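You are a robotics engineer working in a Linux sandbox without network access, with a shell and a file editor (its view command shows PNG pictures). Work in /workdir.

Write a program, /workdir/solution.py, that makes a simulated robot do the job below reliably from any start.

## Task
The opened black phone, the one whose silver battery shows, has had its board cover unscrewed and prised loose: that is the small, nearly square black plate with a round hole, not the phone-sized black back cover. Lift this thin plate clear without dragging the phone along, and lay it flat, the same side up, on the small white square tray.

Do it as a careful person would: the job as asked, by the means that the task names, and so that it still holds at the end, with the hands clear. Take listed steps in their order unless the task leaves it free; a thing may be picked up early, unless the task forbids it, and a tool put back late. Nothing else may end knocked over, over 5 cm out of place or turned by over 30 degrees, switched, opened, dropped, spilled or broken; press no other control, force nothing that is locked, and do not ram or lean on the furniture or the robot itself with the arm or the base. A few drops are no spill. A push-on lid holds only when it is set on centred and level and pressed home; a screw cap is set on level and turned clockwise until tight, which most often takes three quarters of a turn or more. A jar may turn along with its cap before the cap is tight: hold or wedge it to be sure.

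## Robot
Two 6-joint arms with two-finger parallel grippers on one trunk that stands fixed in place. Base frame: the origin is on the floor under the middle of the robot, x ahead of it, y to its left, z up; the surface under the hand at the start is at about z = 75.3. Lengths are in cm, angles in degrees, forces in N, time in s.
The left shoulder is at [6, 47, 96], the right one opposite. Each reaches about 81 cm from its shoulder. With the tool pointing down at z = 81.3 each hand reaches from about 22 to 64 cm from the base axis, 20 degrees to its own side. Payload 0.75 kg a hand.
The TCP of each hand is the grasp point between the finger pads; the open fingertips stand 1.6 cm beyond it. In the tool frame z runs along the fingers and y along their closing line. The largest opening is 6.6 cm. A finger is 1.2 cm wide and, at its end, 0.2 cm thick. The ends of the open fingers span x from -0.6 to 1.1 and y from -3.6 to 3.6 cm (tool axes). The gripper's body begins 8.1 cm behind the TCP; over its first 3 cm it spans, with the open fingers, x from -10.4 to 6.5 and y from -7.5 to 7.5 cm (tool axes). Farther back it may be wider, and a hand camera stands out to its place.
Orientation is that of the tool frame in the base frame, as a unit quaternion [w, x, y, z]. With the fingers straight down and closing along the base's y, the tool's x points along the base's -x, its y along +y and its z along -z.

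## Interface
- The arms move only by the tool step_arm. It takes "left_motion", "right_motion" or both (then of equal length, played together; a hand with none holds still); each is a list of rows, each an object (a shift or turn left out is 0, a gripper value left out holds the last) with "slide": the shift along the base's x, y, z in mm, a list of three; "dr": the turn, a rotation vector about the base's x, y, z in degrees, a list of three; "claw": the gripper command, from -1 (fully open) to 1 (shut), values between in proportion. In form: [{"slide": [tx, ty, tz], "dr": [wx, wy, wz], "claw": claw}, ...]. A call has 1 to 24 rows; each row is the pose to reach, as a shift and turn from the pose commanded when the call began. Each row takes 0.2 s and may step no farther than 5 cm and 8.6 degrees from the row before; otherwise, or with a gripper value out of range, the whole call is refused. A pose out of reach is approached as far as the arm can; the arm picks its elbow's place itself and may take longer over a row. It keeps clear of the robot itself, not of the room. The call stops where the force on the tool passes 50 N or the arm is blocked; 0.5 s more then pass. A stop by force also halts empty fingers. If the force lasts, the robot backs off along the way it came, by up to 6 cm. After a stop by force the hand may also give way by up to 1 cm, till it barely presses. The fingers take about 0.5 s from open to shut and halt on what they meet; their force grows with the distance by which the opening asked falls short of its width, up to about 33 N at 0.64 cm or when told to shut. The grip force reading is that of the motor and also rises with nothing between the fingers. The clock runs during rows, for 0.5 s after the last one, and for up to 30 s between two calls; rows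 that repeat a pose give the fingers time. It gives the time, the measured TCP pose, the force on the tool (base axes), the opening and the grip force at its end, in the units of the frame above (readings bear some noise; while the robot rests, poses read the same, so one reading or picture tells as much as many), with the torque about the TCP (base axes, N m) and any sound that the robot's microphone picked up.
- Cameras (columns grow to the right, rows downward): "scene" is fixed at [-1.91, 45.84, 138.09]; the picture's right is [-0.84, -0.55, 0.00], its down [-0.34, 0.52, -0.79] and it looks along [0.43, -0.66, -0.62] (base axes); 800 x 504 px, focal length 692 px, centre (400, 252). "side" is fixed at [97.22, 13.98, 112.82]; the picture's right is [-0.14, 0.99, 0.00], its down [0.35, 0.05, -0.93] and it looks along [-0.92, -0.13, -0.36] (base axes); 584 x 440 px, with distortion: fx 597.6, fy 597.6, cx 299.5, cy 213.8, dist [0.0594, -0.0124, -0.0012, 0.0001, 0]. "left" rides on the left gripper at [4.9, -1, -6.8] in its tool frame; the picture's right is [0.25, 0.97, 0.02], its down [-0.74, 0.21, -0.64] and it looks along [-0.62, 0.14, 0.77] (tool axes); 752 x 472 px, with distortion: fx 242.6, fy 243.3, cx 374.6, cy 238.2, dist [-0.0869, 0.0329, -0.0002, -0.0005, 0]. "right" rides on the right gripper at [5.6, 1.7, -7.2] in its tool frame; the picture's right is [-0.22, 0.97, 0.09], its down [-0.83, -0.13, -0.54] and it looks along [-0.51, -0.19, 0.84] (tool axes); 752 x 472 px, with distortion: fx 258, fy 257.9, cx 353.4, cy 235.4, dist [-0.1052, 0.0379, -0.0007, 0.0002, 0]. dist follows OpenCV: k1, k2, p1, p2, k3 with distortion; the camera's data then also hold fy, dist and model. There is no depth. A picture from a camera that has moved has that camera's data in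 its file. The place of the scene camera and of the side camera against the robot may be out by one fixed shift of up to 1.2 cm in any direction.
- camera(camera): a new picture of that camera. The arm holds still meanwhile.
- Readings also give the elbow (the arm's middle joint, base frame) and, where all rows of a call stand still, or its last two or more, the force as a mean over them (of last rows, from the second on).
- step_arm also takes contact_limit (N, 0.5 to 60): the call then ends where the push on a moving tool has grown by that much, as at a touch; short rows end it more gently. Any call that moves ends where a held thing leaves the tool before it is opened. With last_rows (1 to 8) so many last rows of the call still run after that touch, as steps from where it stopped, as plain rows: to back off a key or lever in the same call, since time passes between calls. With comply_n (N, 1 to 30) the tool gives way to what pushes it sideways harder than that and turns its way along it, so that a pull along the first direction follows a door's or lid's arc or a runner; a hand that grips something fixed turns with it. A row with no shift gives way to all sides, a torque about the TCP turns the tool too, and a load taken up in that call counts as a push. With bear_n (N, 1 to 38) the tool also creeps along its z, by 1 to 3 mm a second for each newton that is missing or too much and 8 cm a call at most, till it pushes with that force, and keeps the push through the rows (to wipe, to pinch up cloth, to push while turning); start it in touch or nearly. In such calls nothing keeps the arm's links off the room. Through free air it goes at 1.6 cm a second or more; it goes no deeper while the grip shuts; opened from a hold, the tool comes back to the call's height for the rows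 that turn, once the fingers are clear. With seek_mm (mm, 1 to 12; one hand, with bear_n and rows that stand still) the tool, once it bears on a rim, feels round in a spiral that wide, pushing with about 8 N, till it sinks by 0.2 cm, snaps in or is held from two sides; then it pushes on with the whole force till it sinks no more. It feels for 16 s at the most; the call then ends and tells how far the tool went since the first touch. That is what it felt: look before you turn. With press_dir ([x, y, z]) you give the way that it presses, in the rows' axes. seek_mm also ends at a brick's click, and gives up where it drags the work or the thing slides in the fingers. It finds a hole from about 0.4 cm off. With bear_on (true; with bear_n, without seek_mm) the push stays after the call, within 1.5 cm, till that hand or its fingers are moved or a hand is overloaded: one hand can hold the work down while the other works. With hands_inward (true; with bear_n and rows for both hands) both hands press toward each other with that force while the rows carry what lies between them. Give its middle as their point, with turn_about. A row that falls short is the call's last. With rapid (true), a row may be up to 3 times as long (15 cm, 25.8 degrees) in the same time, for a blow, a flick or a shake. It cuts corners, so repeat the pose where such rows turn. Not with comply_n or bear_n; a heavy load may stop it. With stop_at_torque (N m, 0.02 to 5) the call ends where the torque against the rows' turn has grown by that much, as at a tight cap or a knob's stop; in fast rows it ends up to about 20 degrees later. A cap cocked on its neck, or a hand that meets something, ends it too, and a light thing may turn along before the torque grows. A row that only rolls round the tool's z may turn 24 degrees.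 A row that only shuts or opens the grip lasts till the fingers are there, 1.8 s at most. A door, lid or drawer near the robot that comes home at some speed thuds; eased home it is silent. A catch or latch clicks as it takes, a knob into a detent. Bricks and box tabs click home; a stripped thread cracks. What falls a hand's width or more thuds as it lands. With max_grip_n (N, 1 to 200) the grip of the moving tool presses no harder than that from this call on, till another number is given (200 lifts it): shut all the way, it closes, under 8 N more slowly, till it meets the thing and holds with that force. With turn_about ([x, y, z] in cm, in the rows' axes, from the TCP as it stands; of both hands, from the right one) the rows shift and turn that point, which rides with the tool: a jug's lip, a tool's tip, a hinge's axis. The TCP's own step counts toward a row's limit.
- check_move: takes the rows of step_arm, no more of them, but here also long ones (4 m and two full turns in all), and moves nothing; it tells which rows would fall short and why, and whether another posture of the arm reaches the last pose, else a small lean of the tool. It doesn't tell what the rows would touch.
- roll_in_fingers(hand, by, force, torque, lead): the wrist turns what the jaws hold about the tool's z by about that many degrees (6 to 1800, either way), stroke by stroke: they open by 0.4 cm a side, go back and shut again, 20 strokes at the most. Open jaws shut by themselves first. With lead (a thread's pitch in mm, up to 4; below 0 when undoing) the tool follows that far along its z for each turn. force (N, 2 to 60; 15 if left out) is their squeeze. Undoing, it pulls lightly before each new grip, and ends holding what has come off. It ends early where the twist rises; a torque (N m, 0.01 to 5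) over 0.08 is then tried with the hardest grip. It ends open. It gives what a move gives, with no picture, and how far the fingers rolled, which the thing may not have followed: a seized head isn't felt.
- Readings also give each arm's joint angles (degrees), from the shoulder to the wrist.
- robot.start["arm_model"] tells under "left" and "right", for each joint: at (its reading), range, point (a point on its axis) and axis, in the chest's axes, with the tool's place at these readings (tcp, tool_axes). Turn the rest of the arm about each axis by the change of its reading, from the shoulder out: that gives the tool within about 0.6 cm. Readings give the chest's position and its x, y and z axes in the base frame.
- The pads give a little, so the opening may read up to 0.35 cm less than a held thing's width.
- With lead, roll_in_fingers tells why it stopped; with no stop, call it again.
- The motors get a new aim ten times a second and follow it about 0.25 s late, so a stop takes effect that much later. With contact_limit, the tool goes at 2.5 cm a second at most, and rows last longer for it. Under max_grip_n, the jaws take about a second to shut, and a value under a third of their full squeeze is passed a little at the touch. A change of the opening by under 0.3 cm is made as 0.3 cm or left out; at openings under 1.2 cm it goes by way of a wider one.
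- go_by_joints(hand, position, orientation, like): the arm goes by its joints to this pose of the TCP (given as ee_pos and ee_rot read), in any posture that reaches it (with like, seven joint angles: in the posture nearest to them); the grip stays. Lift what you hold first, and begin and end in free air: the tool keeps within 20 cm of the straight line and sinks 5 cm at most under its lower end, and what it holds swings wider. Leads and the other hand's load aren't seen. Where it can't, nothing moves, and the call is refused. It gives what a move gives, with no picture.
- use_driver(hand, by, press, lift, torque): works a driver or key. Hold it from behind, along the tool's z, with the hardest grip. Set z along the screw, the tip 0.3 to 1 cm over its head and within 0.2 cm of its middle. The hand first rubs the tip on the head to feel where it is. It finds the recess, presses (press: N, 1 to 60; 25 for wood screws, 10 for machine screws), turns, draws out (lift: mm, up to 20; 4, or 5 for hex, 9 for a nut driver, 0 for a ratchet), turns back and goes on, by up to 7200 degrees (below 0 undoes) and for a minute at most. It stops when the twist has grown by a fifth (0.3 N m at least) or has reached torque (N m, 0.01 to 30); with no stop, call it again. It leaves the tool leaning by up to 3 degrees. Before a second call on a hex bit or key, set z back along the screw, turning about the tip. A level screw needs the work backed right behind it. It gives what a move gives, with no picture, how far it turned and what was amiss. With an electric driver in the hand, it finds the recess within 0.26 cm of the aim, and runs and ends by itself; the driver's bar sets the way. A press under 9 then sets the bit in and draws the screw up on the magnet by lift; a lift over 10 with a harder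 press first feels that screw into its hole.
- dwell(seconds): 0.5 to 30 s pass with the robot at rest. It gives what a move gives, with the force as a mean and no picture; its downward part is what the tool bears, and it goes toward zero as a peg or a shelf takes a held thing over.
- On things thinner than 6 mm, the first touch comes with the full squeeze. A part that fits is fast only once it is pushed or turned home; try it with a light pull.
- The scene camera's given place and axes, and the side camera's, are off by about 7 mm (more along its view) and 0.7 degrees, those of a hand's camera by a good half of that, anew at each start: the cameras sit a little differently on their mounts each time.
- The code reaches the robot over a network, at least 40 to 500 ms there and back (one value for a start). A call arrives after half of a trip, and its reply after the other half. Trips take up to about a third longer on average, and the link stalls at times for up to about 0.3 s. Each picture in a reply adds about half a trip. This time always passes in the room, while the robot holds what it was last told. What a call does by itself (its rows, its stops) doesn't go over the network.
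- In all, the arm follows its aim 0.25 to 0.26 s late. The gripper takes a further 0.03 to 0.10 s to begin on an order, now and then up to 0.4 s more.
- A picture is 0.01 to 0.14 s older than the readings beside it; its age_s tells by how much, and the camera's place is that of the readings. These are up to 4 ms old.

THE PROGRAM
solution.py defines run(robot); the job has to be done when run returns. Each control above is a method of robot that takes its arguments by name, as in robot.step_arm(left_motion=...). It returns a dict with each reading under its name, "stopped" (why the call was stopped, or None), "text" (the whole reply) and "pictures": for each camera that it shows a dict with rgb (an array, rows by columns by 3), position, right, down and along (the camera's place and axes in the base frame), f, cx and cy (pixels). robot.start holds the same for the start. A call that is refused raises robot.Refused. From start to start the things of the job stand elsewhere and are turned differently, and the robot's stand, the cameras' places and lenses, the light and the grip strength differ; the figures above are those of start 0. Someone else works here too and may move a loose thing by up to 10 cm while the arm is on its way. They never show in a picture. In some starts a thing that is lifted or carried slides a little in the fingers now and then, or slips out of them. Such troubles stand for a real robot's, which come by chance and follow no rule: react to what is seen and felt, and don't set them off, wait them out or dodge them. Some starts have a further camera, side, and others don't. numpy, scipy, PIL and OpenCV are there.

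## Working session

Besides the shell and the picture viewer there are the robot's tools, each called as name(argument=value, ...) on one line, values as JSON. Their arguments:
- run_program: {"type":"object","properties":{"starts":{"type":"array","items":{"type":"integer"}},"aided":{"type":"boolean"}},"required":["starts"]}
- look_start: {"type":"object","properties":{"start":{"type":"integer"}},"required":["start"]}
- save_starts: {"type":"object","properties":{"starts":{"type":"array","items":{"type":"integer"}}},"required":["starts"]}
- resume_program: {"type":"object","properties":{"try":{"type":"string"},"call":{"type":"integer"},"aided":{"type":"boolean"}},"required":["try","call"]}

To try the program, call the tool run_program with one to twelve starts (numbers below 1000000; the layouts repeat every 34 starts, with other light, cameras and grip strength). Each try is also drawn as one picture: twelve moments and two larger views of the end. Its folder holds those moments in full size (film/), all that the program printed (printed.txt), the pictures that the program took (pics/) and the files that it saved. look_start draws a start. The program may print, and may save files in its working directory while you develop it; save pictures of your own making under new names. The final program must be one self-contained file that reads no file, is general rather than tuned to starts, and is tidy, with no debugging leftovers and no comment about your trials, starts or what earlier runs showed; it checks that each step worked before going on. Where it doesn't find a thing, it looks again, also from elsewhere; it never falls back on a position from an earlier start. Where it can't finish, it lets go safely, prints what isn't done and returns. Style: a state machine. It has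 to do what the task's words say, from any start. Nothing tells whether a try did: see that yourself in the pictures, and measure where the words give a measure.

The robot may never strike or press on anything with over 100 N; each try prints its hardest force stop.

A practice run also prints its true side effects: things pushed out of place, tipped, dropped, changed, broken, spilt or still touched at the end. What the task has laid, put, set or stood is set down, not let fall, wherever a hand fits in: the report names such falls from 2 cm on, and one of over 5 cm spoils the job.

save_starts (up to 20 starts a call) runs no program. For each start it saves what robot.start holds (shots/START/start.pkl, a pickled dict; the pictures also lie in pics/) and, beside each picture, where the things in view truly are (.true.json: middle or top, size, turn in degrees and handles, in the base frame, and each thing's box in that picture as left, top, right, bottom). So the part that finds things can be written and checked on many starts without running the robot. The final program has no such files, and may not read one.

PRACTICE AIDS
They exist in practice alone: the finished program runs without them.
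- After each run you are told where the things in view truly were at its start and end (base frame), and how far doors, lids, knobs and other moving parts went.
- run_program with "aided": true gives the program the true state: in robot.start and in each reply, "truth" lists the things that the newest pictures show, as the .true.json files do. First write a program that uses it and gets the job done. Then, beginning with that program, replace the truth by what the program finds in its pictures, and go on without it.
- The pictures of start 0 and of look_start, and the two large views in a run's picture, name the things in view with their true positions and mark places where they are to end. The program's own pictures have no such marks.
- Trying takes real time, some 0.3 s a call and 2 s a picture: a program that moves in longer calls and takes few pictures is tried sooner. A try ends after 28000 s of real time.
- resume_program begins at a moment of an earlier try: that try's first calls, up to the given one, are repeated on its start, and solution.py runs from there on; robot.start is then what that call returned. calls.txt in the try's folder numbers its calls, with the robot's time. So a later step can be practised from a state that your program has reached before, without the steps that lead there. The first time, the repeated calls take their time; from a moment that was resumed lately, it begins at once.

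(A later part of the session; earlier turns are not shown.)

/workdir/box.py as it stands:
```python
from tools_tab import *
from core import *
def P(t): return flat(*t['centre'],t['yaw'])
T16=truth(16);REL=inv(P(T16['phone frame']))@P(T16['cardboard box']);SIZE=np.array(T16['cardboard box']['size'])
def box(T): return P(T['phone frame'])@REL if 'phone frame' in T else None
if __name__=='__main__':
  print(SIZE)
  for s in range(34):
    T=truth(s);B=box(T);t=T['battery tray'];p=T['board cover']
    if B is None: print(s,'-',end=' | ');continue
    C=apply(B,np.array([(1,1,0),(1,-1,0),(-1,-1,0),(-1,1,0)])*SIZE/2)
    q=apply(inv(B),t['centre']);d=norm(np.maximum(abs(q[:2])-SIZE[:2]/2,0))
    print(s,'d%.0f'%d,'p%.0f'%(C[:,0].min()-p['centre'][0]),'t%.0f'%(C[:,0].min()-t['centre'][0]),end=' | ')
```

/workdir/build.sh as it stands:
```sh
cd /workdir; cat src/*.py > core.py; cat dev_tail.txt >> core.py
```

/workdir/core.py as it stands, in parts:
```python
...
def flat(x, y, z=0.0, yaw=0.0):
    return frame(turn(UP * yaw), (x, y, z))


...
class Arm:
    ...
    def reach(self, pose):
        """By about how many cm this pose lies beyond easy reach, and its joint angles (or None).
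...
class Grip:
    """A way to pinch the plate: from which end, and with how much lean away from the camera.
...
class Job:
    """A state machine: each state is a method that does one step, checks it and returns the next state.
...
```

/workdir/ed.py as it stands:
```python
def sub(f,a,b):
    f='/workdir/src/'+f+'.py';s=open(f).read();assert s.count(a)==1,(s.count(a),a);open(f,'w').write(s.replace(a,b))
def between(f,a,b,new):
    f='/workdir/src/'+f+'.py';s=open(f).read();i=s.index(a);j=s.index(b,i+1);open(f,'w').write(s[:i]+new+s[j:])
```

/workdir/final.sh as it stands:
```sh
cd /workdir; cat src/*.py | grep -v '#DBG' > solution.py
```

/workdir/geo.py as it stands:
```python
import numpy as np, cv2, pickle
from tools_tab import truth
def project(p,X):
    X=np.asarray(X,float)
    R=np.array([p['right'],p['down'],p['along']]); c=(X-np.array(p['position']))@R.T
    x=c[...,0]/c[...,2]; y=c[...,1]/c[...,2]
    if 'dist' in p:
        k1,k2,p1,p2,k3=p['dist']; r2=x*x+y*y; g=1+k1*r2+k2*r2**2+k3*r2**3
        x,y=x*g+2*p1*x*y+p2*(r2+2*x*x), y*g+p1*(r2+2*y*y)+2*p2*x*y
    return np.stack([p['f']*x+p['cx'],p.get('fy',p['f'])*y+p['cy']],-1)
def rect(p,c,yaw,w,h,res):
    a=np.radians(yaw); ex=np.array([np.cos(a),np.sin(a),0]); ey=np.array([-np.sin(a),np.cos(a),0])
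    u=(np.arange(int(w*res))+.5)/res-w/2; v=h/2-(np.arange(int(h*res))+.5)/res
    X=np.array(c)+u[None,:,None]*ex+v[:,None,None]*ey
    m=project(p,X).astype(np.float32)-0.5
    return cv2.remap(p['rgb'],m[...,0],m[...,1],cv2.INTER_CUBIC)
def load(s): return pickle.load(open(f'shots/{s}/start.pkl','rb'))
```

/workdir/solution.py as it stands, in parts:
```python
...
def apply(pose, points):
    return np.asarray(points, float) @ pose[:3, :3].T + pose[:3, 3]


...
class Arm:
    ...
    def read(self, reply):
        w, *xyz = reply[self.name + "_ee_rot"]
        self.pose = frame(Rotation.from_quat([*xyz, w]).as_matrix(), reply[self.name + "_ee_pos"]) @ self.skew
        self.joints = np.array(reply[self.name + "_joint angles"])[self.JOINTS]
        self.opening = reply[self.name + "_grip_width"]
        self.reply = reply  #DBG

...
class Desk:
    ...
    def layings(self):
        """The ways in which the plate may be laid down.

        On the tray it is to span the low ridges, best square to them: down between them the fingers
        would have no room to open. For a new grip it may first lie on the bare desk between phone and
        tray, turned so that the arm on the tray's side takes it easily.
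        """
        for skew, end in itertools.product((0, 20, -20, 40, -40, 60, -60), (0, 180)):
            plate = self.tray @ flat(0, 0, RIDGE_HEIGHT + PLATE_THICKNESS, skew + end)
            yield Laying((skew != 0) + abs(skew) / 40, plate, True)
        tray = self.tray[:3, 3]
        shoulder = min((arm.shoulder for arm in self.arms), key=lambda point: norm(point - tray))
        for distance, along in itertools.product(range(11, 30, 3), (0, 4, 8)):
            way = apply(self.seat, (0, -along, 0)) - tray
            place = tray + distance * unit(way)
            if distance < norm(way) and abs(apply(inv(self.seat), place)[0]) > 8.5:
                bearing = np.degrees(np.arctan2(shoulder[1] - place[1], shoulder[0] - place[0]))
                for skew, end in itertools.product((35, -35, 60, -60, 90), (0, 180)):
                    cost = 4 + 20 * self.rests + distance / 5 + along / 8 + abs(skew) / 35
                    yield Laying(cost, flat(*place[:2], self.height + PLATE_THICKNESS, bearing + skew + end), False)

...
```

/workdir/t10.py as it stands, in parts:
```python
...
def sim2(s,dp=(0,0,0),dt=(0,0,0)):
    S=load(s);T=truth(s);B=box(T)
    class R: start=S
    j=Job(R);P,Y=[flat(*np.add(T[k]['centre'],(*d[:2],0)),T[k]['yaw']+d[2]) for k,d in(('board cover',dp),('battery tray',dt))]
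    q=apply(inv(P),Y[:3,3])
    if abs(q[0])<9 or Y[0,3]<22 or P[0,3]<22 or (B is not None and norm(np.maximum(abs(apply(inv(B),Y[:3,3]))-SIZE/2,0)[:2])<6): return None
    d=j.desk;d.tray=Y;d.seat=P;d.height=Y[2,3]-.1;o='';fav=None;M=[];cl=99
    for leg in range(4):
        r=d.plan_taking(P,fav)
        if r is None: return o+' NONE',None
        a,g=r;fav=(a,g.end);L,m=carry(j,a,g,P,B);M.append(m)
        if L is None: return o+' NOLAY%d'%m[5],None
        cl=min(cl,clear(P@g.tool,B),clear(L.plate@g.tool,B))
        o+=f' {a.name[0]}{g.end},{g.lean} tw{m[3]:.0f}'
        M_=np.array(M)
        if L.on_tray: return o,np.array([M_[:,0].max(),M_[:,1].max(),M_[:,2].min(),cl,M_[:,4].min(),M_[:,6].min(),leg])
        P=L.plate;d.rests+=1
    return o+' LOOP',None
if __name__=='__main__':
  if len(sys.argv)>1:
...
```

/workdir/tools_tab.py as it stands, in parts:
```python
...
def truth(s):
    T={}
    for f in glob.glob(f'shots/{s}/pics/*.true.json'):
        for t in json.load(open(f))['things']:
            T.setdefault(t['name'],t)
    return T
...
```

resume_program(try="021_start2034", call=104)

```text
start 2034: the program ran to its end; ended at 336 s after 149 calls; force stops 0; side effects: none; picture: runs/023_start2034/film.png
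truly, at the start (base frame, cm): board cover middle [29.5, 8.7, 74.8], turned 90.0 degrees; battery tray middle [25.1, -10.4, 74.2], turned -72.0 degrees; phone battery middle [35.0, 8.2, 74.6], turned 90.0 degrees; open phone middle [33.8, 8.2, 74.4], turned 90.0 degrees; speaker cover middle [40.3, 8.2, 74.7], turned 90.0 degrees; screw dish middle [49.0, 16.8, 74.8], turned 107.0 degrees; phone middle [47.9, -32.1, 78.1], turned 156.0 degrees; phone middle [48.8, -32.6, 78.2], turned 156.0 degrees; phone middle [49.8, -32.6, 78.1], turned 155.0 degrees; wrist strap middle [54.8, -12.7, 75.0], its own corners [[62.1, -14.0, 74.9], [62.1, -12.0, 74.8], [62.1, -12.0, 74.7], [62.1, -14.0, 74.7]], 54% lying open; phone middle [50.7, -33.0, 78.2], turned 153.0 degrees; wrist strap middle [55.9, -10.5, 74.8], its own corners [[62.2, -13.3, 74.4], [62.7, -11.2, 74.4], [62.7, -11.3, 74.3], [62.2, -13.3, 74.3]], 61% lying open; phone frame middle [51.6, -33.1, 78.2], turned 155.0 degrees; key tag middle [56.8, -13.4, 74.3], turned to -0.3 degrees (shut -85.0, open 85.0); swivel cap middle [59.2, 18.7, 74.9], turned to 0.0 degrees (shut 0.0, open 360.0); phone middle [52.8, -33.0, 77.8], turned 155.0 degrees
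truly, at the end (base frame, cm): board cover middle [25.2, -10.2, 74.4], turned 168.0 degrees; battery tray middle [25.0, -10.2, 74.2], turned -72.0 degrees; open phone middle [33.7, 8.2, 74.4], turned 90.0 degrees; phone battery middle [34.9, 8.2, 74.6], turned 90.0 degrees; bottle cap middle [46.1, 53.7, 87.7], turned 134.0 degrees; speaker cover middle [40.2, 8.2, 74.7], turned 90.0 degrees; distilled water bottle middle [46.1, 53.7, 81.0], turned 134.0 degrees; wrist strap middle [54.8, -12.7, 75.0], its own corners [[62.1, -14.0, 74.9], [62.1, -12.0, 74.8], [62.1, -12.0, 74.7], [62.1, -14.0, 74.7]], 54% lying open; wrist strap middle [55.9, -10.5, 74.8], its own corners [[62.2, -13.3, 74.4], [62.7, -11.2, 74.4], [62.7, -11.3, 74.3], [62.2, -13.3, 74.3]], 61% lying open; key tag middle [56.8, -13.4, 74.3], turned to -0.3 degrees (shut -85.0, open 85.0); back cover middle [58.1, -0.8, 74.5], turned -141.0 degrees; phone middle [47.9, -32.1, 78.1], turned 156.0 degrees; screw dish middle [49.0, 16.8, 74.8], turned 107.0 degrees; phone middle [48.8, -32.6, 78.2], turned 156.0 degrees; phone middle [49.8, -32.6, 78.1], turned 155.0 degrees; phone middle [50.7, -33.0, 78.2], turned 153.0 degrees
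truly, parts that move: key tag turns from -85 (shut) to 85 (open) degrees: -0.3 at the start, -0.3 to -0.3 on the way, -0.3 at the end; swivel cap turns from 0 (shut) to 360 (open) degrees: 0 at the start, 0 to 0 on the way, 0 at the end; batteries drawer slides from 0 (shut) to 90 (open) mm: 0 at the start, 0 to 0 on the way, 0 at the end; swabs drawer slides from 0 (shut) to 90 (open) mm: -0 at the start, -0 to -0 on the way, -0 at the end; bath lid turns from 0 (shut) to 100 (open) degrees: -0 at the start, -0 to -0 on the way, -0 at the end; chain link turns from -85 (shut) to 85 (open) degrees: 0.1 at the start, 0.1 to 0.1 on the way, 0.1 at the end
Done: the board cover lies flat on the tray.
```

```bash
cd /workdir && python lg.py 023 a | head -60
```

```text
# 023_start2034
== approach 156.00
grip right 75 27
fingers [-0.55 -0.03 0.37 0.15 -0.03 -0.35] [1. 1.]
seen [21. 0.7 74.8 99. 3.8]
== touch 172.80
4x hover 0.57 [0.13 -0. -0.2 -0.14 0.04] 5.40
land 0.36 [0. 0.13 0.33 0.18 0.03] 4.60
2x hover 0.19 [0.08 0. -0.15 -0.02 0.15] 5.40
2x land -0.01 [-0. 0.09 -0.01 0.01 0.27] 7.70
force [-6.3, -14.4, 13.4] 76.07
land -0.03 [-0.01 0.1 -0.04 -0.12 0.33] 13.40
== slide 194.50
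force [-11.8, -13.0, 10.8] 76.08
slide [23.7 0.2 76.1 172. 151.9] [-11.8, -13.0, 10.8] [23. 0.2 74.6 98. 0.3]
force [-14.1, -13.9, 11.1] 76.08
slide [26. 0.2 76.1 172. 151.7] [-14.1, -13.9, 11.1] [25.2 0.3 74.6 98. 0.2]
force [-14.1, -15.2, 11.3] 76.11
slide [28.3 0.3 76.1 172. 151.9] [-14.1, -15.2, 11.3] [27.5 0.3 74.6 98. 0.3]
force [-12.5, -14.0, 4.8] 76.12
force [-12.5, -15.4, 3.5] 76.14
force [12.0, 16.1, -6.6] 76.32
== approach 214.40
grip right 0 18
force [12.3, 17.4, -3.7] 85.89
fingers [-0.55 -0.03 0.37 0.13 -0.05 -0.38] [1. 1.]
seen [27.7 -0.2 74.8 98. 2.1]
== touch 232.80
3x hover 0.80 [0.08 0. -0.17 0.08 -0.01] 4.20
land 0.51 [0.08 0.02 -0.43 0.37 -0.09] 4.20
2x hover 0.57 [-0.08 0.04 -0.13 -0.09 -0.04] 4.30
land 0.26 [-0.16 0.12 -0.09 -0.05 0.04] 4.50
2x hover 0.52 [-0.02 -0.03 -0.13 -0.27 -0.3] 3.90
4x land -0.03 [0.03 -0.04 -0. -0.03 -0.26] 13.20
== pinch 269.10
pinch 5.18 9.00 [0.04 0.02 0.05] [-0.22 -0.28 -0.21]
== lift 271.70
== carry 281.20
5x carry [25.1 -9.7 77.1 166. 0.8] 5.18 6.04 True
== set_down 296.60
2x hover 0.85 [-0.04 -0.11 -0.27 0.13 -0.11] 5.10
4x land 0.06 [0.05 0.07 -0.01 -0.02 0.29] 9.90
force [-6.3, -9.4, 14.3] 76.04
land -0.01 [0.06 0.12 -0.05 0.04 0.27] 14.30
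== release 314.00
== inspect 325.70
final [-0.03 0.1 0.49] [-0.63 -0.07 -120.1]
== withdraw 329.80
Done: the board cover lies flat on the tray.
```

View /workdir/runs/023_start2034/film.png

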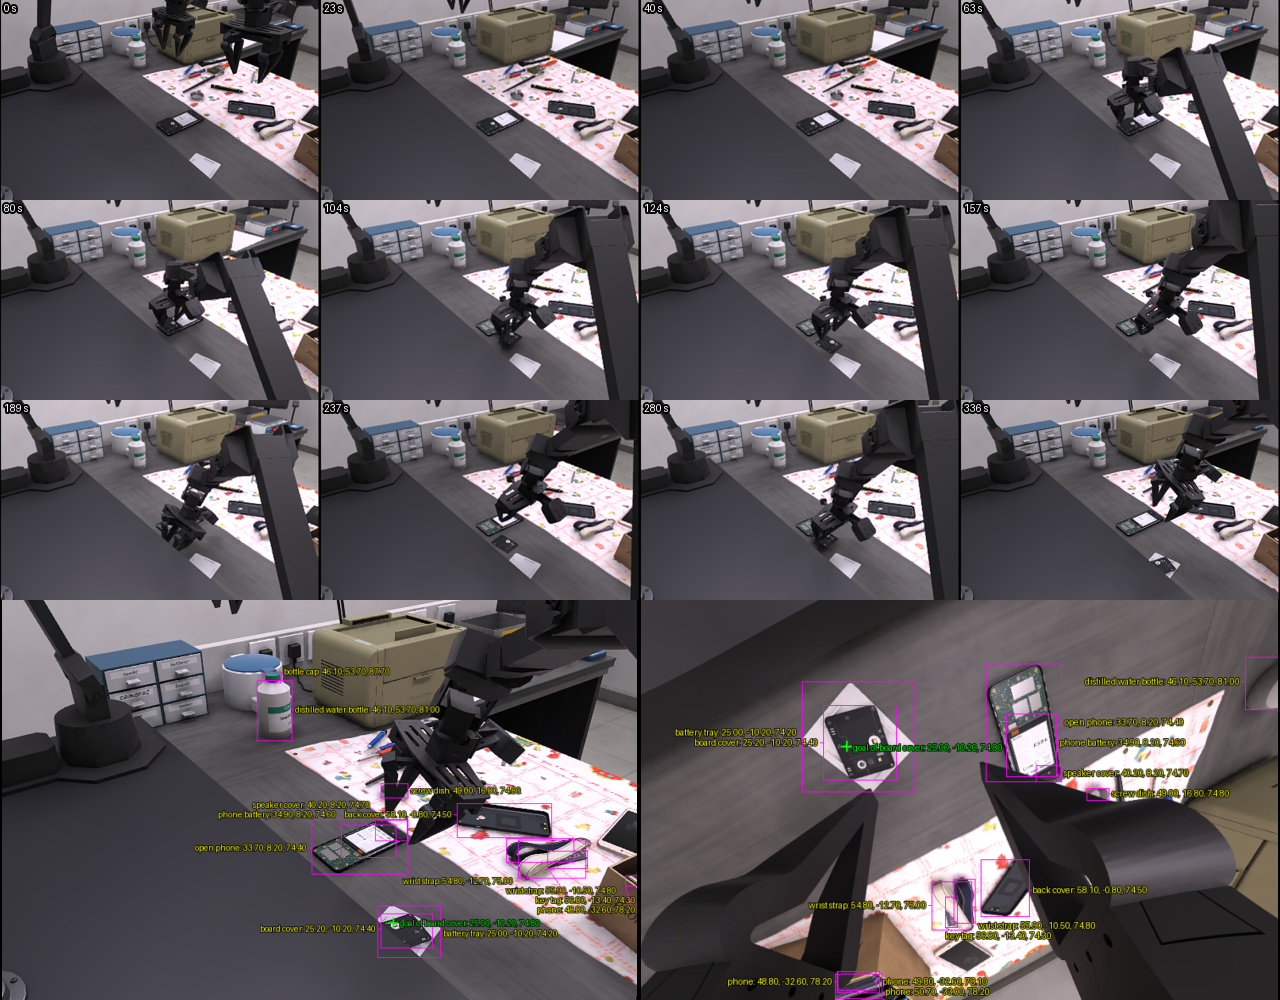

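```bash
cd /workdir && cat > t15.py <<'EOF'
import t10,sys
from t10 import *
src=open('t10.py').read().replace("or Y[0,3]<22 or P[0,3]<22 ","").replace("if __name__=='__main__'","if 0")
exec(src)
for s in ([28,20,9],[29,26,12])[int(sys.argv[1])]:
    T=truth(s)
    for x in (22,20.5,19,17.5):
        r=sim2(s,(0,0,0),(x-T['battery tray']['centre'][0],0,0));print(s,x,r and r[0])
EOF
(python t15.py 0 & python t15.py 1; wait); sh final.sh; awk 'length>120' solution.py; grep -n "log(\|show(\|\.info" solution.py; python -c "import solution"
```

```text
29 22  l0,0 tw9 r0,42 tw44
29 20.5  l0,0 tw10 r0,45 tw103
29 19  l180,9 tw59 l180,27 tw8
29 17.5  l180,15 tw58 l180,24 tw9
26 22  l0,0 tw2 r0,39 tw60
26 20.5  l0,0 tw2 r0,21 tw40
26 19  l180,9 tw67 r180,21 tw71
26 17.5  l180,12 tw66 r180,18 tw52
12 22  l0,0 tw10 r0,42 tw64
12 20.5  l0,0 tw11 r0,45 tw83
12 19  l0,0 tw10 r0,45 tw84
12 17.5  l0,0 tw9 r0,36 tw65
28 22  l180,3 tw62 l180,6 tw0 r180,21 tw40
28 20.5  l180,0 tw62 l180,0 tw0 l180,0 tw0 l180,0 tw0 LOOP
28 19  l180,3 tw61 l180,9 tw0 l180,9 tw0 l180,9 tw0 LOOP
28 17.5  l180,9 tw60 l180,9 tw0 l180,9 tw0 l180,9 tw0 LOOP
20 22  l0,0 tw9 r0,30 tw81
20 20.5  l0,0 tw12 r0,45 tw82
20 19  l0,0 tw8 r0,21 tw122
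20 17.5  l0,0 tw11 r0,21 tw79
9 22  l0,27 tw91
9 20.5  l0,21 tw91
9 19  l0,21 tw91
9 17.5  l0,21 tw91
```

```bash
cd /workdir && cat > t16.py <<'EOF'
from t5 import *
S=load(28)
class R: start=S
j=Job(R);d=j.desk;T=truth(28);d.seat,d.tray=[flat(*T[k]['centre'],T[k]['yaw']) for k in('board cover','battery tray')];d.height=d.tray[2,3]-.1
for x in (20.5,19):
  for a in j.arms:
    for yaw in range(0,360,10):
        L=[l for l in range(0,46,3) if a.reach(flat(x,-10.4,d.height+.4,yaw)@Grip(0,l).tool)[0]<1]
        if L: print(x,a.name,yaw,L[0],L[-1],end=' | ')
  print()
EOF
python t16.py
```

```text
20.5 right 140 36 45 | 20.5 right 150 33 45 | 20.5 right 160 33 45 | 20.5 right 170 30 45 | 20.5 right 180 27 45 | 20.5 right 190 30 45 | 20.5 right 200 33 45 | 20.5 right 210 33 45 | 20.5 right 220 36 45 | 20.5 left 210 33 45 | 20.5 left 220 36 45 | 
19 right 150 42 45 | 19 right 160 39 45 | 19 right 170 39 45 | 19 right 180 36 45 | 19 right 190 39 45 | 19 right 200 39 45 | 19 right 210 42 45 | 19 left 210 42 45 | 
```

```bash
cd /workdir && cat > e.py <<'EOF'
from ed import *
sub('e_plan','''            if distance < norm(way) and abs(apply(inv(self.seat), place)[0]) > 8.5:''','''            if self.rests < 2 and distance < norm(way) and abs(apply(inv(self.seat), place)[0]) > 8.5:''')
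EOF
python e.py; sh build.sh; (python t15.py 0 | head -4 & python t10.py | cut -c1-70 | paste - - ; wait); sh final.sh; awk 'length>120' solution.py; python -c "import solution"
```

```text
tilt stretch pathbox endbox deck wrist legs	0  r0,21 tw17 0.0 -4.4 14.6 14.5 14.5 35.6 0.0 0.4s
1  l0,0 tw62 0.3 -1.9 99.0 99.0 5.9 51.8 0.0 0.2s	2  r0,18 tw40 0.0 -3.8 13.2 12.7 11.0 49.3 0.0 0.5s
3  r0,30 tw29 0.0 -3.7 8.8 8.7 12.6 44.6 0.0 0.4s	4  l0,21 tw144 0.0 -1.2 18.0 17.6 2.6 53.3 0.0 0.9s
5  l0,3 tw71 r0,0 tw58 0.5 -2.2 6.2 5.8 9.9 60.6 1.0 1.0s	6  l0,0 tw75 0.3 -1.3 13.5 12.3 5.5 51.5 0.0 0.3s
7  l180,0 tw5 r0,6 tw68 0.0 -1.8 4.7 2.5 10.6 52.0 1.0 1.5s	8  l180,18 tw3 0.0 -2.0 19.5 19.1 5.4 35.7 0.0 0.3s
9  l180,3 tw89 0.0 -6.9 21.8 21.2 4.8 47.6 0.0 0.2s	10  l180,0 tw60 r180,0 tw43 0.2 -6.8 12.9 11.8 4.3 48.9 1.0 1.0s
11  r180,0 tw6 0.0 -3.9 3.1 2.0 8.5 41.8 0.0 0.2s	12  r0,24 tw34 0.5 -3.6 6.7 6.2 6.8 42.9 0.0 0.4s
13  r0,6 tw51 0.3 -2.3 6.5 5.1 9.5 52.3 0.0 0.6s	14  r0,21 tw21 0.2 -5.2 21.8 21.7 14.5 31.8 0.0 0.2s
15  r0,0 tw22 0.0 -2.4 10.4 9.1 11.0 48.2 0.0 0.2s	16  r0,0 tw46 0.0 -6.8 7.3 5.9 7.3 46.6 0.0 0.2s
17  l0,3 tw69 r0,0 tw11 0.2 -3.2 8.1 7.4 7.8 52.7 1.0 1.7s	18  l180,21 tw33 0.3 -1.3 13.9 13.4 6.3 31.6 0.0 0.4s
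19  l180,3 tw20 0.3 -3.2 99.0 99.0 4.6 53.6 0.0 0.1s	20  r0,27 tw90 0.4 -5.0 10.6 10.5 4.3 44.4 0.0 1.4s
21  l180,18 tw25 r0,0 tw31 0.5 -1.7 7.6 6.2 18.1 49.0 1.0 0.8s	22  l0,3 tw87 0.0 -1.9 99.0 99.0 7.3 58.4 0.0 0.3s
23  r180,0 tw48 0.0 -5.6 8.3 8.5 5.4 34.2 0.0 0.4s	24  r0,12 tw20 0.0 -2.8 10.2 9.3 12.2 53.0 0.0 0.5s
25  l180,12 tw2 0.2 -1.7 28.4 28.1 10.6 58.2 0.0 0.2s	26  r0,27 tw42 0.2 -8.8 14.7 14.6 3.8 39.9 0.0 0.6s
27  r0,3 tw3 0.4 -2.2 4.9 3.9 7.0 38.0 0.0 0.5s	28  r0,18 tw78 0.4 -6.5 13.3 12.8 3.2 48.5 0.0 0.6s
29  l180,30 tw47 0.3 -2.4 25.0 25.0 3.6 35.6 0.0 0.4s	30  r0,15 tw58 0.3 -4.4 20.5 20.4 6.5 55.5 0.0 0.3s
31  l180,18 tw23 r0,18 tw44 0.2 -1.9 15.7 15.4 17.8 36.8 1.0 0.5s	32  r0,3 tw89 0.0 -3.6 24.5 24.0 6.2 54.0 0.0 0.3s
33  l180,21 tw9 0.3 -1.8 24.7 24.5 8.2 44.9 0.0 0.3s	
28 22  l180,3 tw62 l180,6 tw0 r180,21 tw40
28 20.5  l180,0 tw62 l180,0 tw0 l180,45 tw20
28 19  l180,3 tw61 l180,9 tw0 NONE
28 17.5  l180,9 tw60 l180,9 tw0 NONE
```

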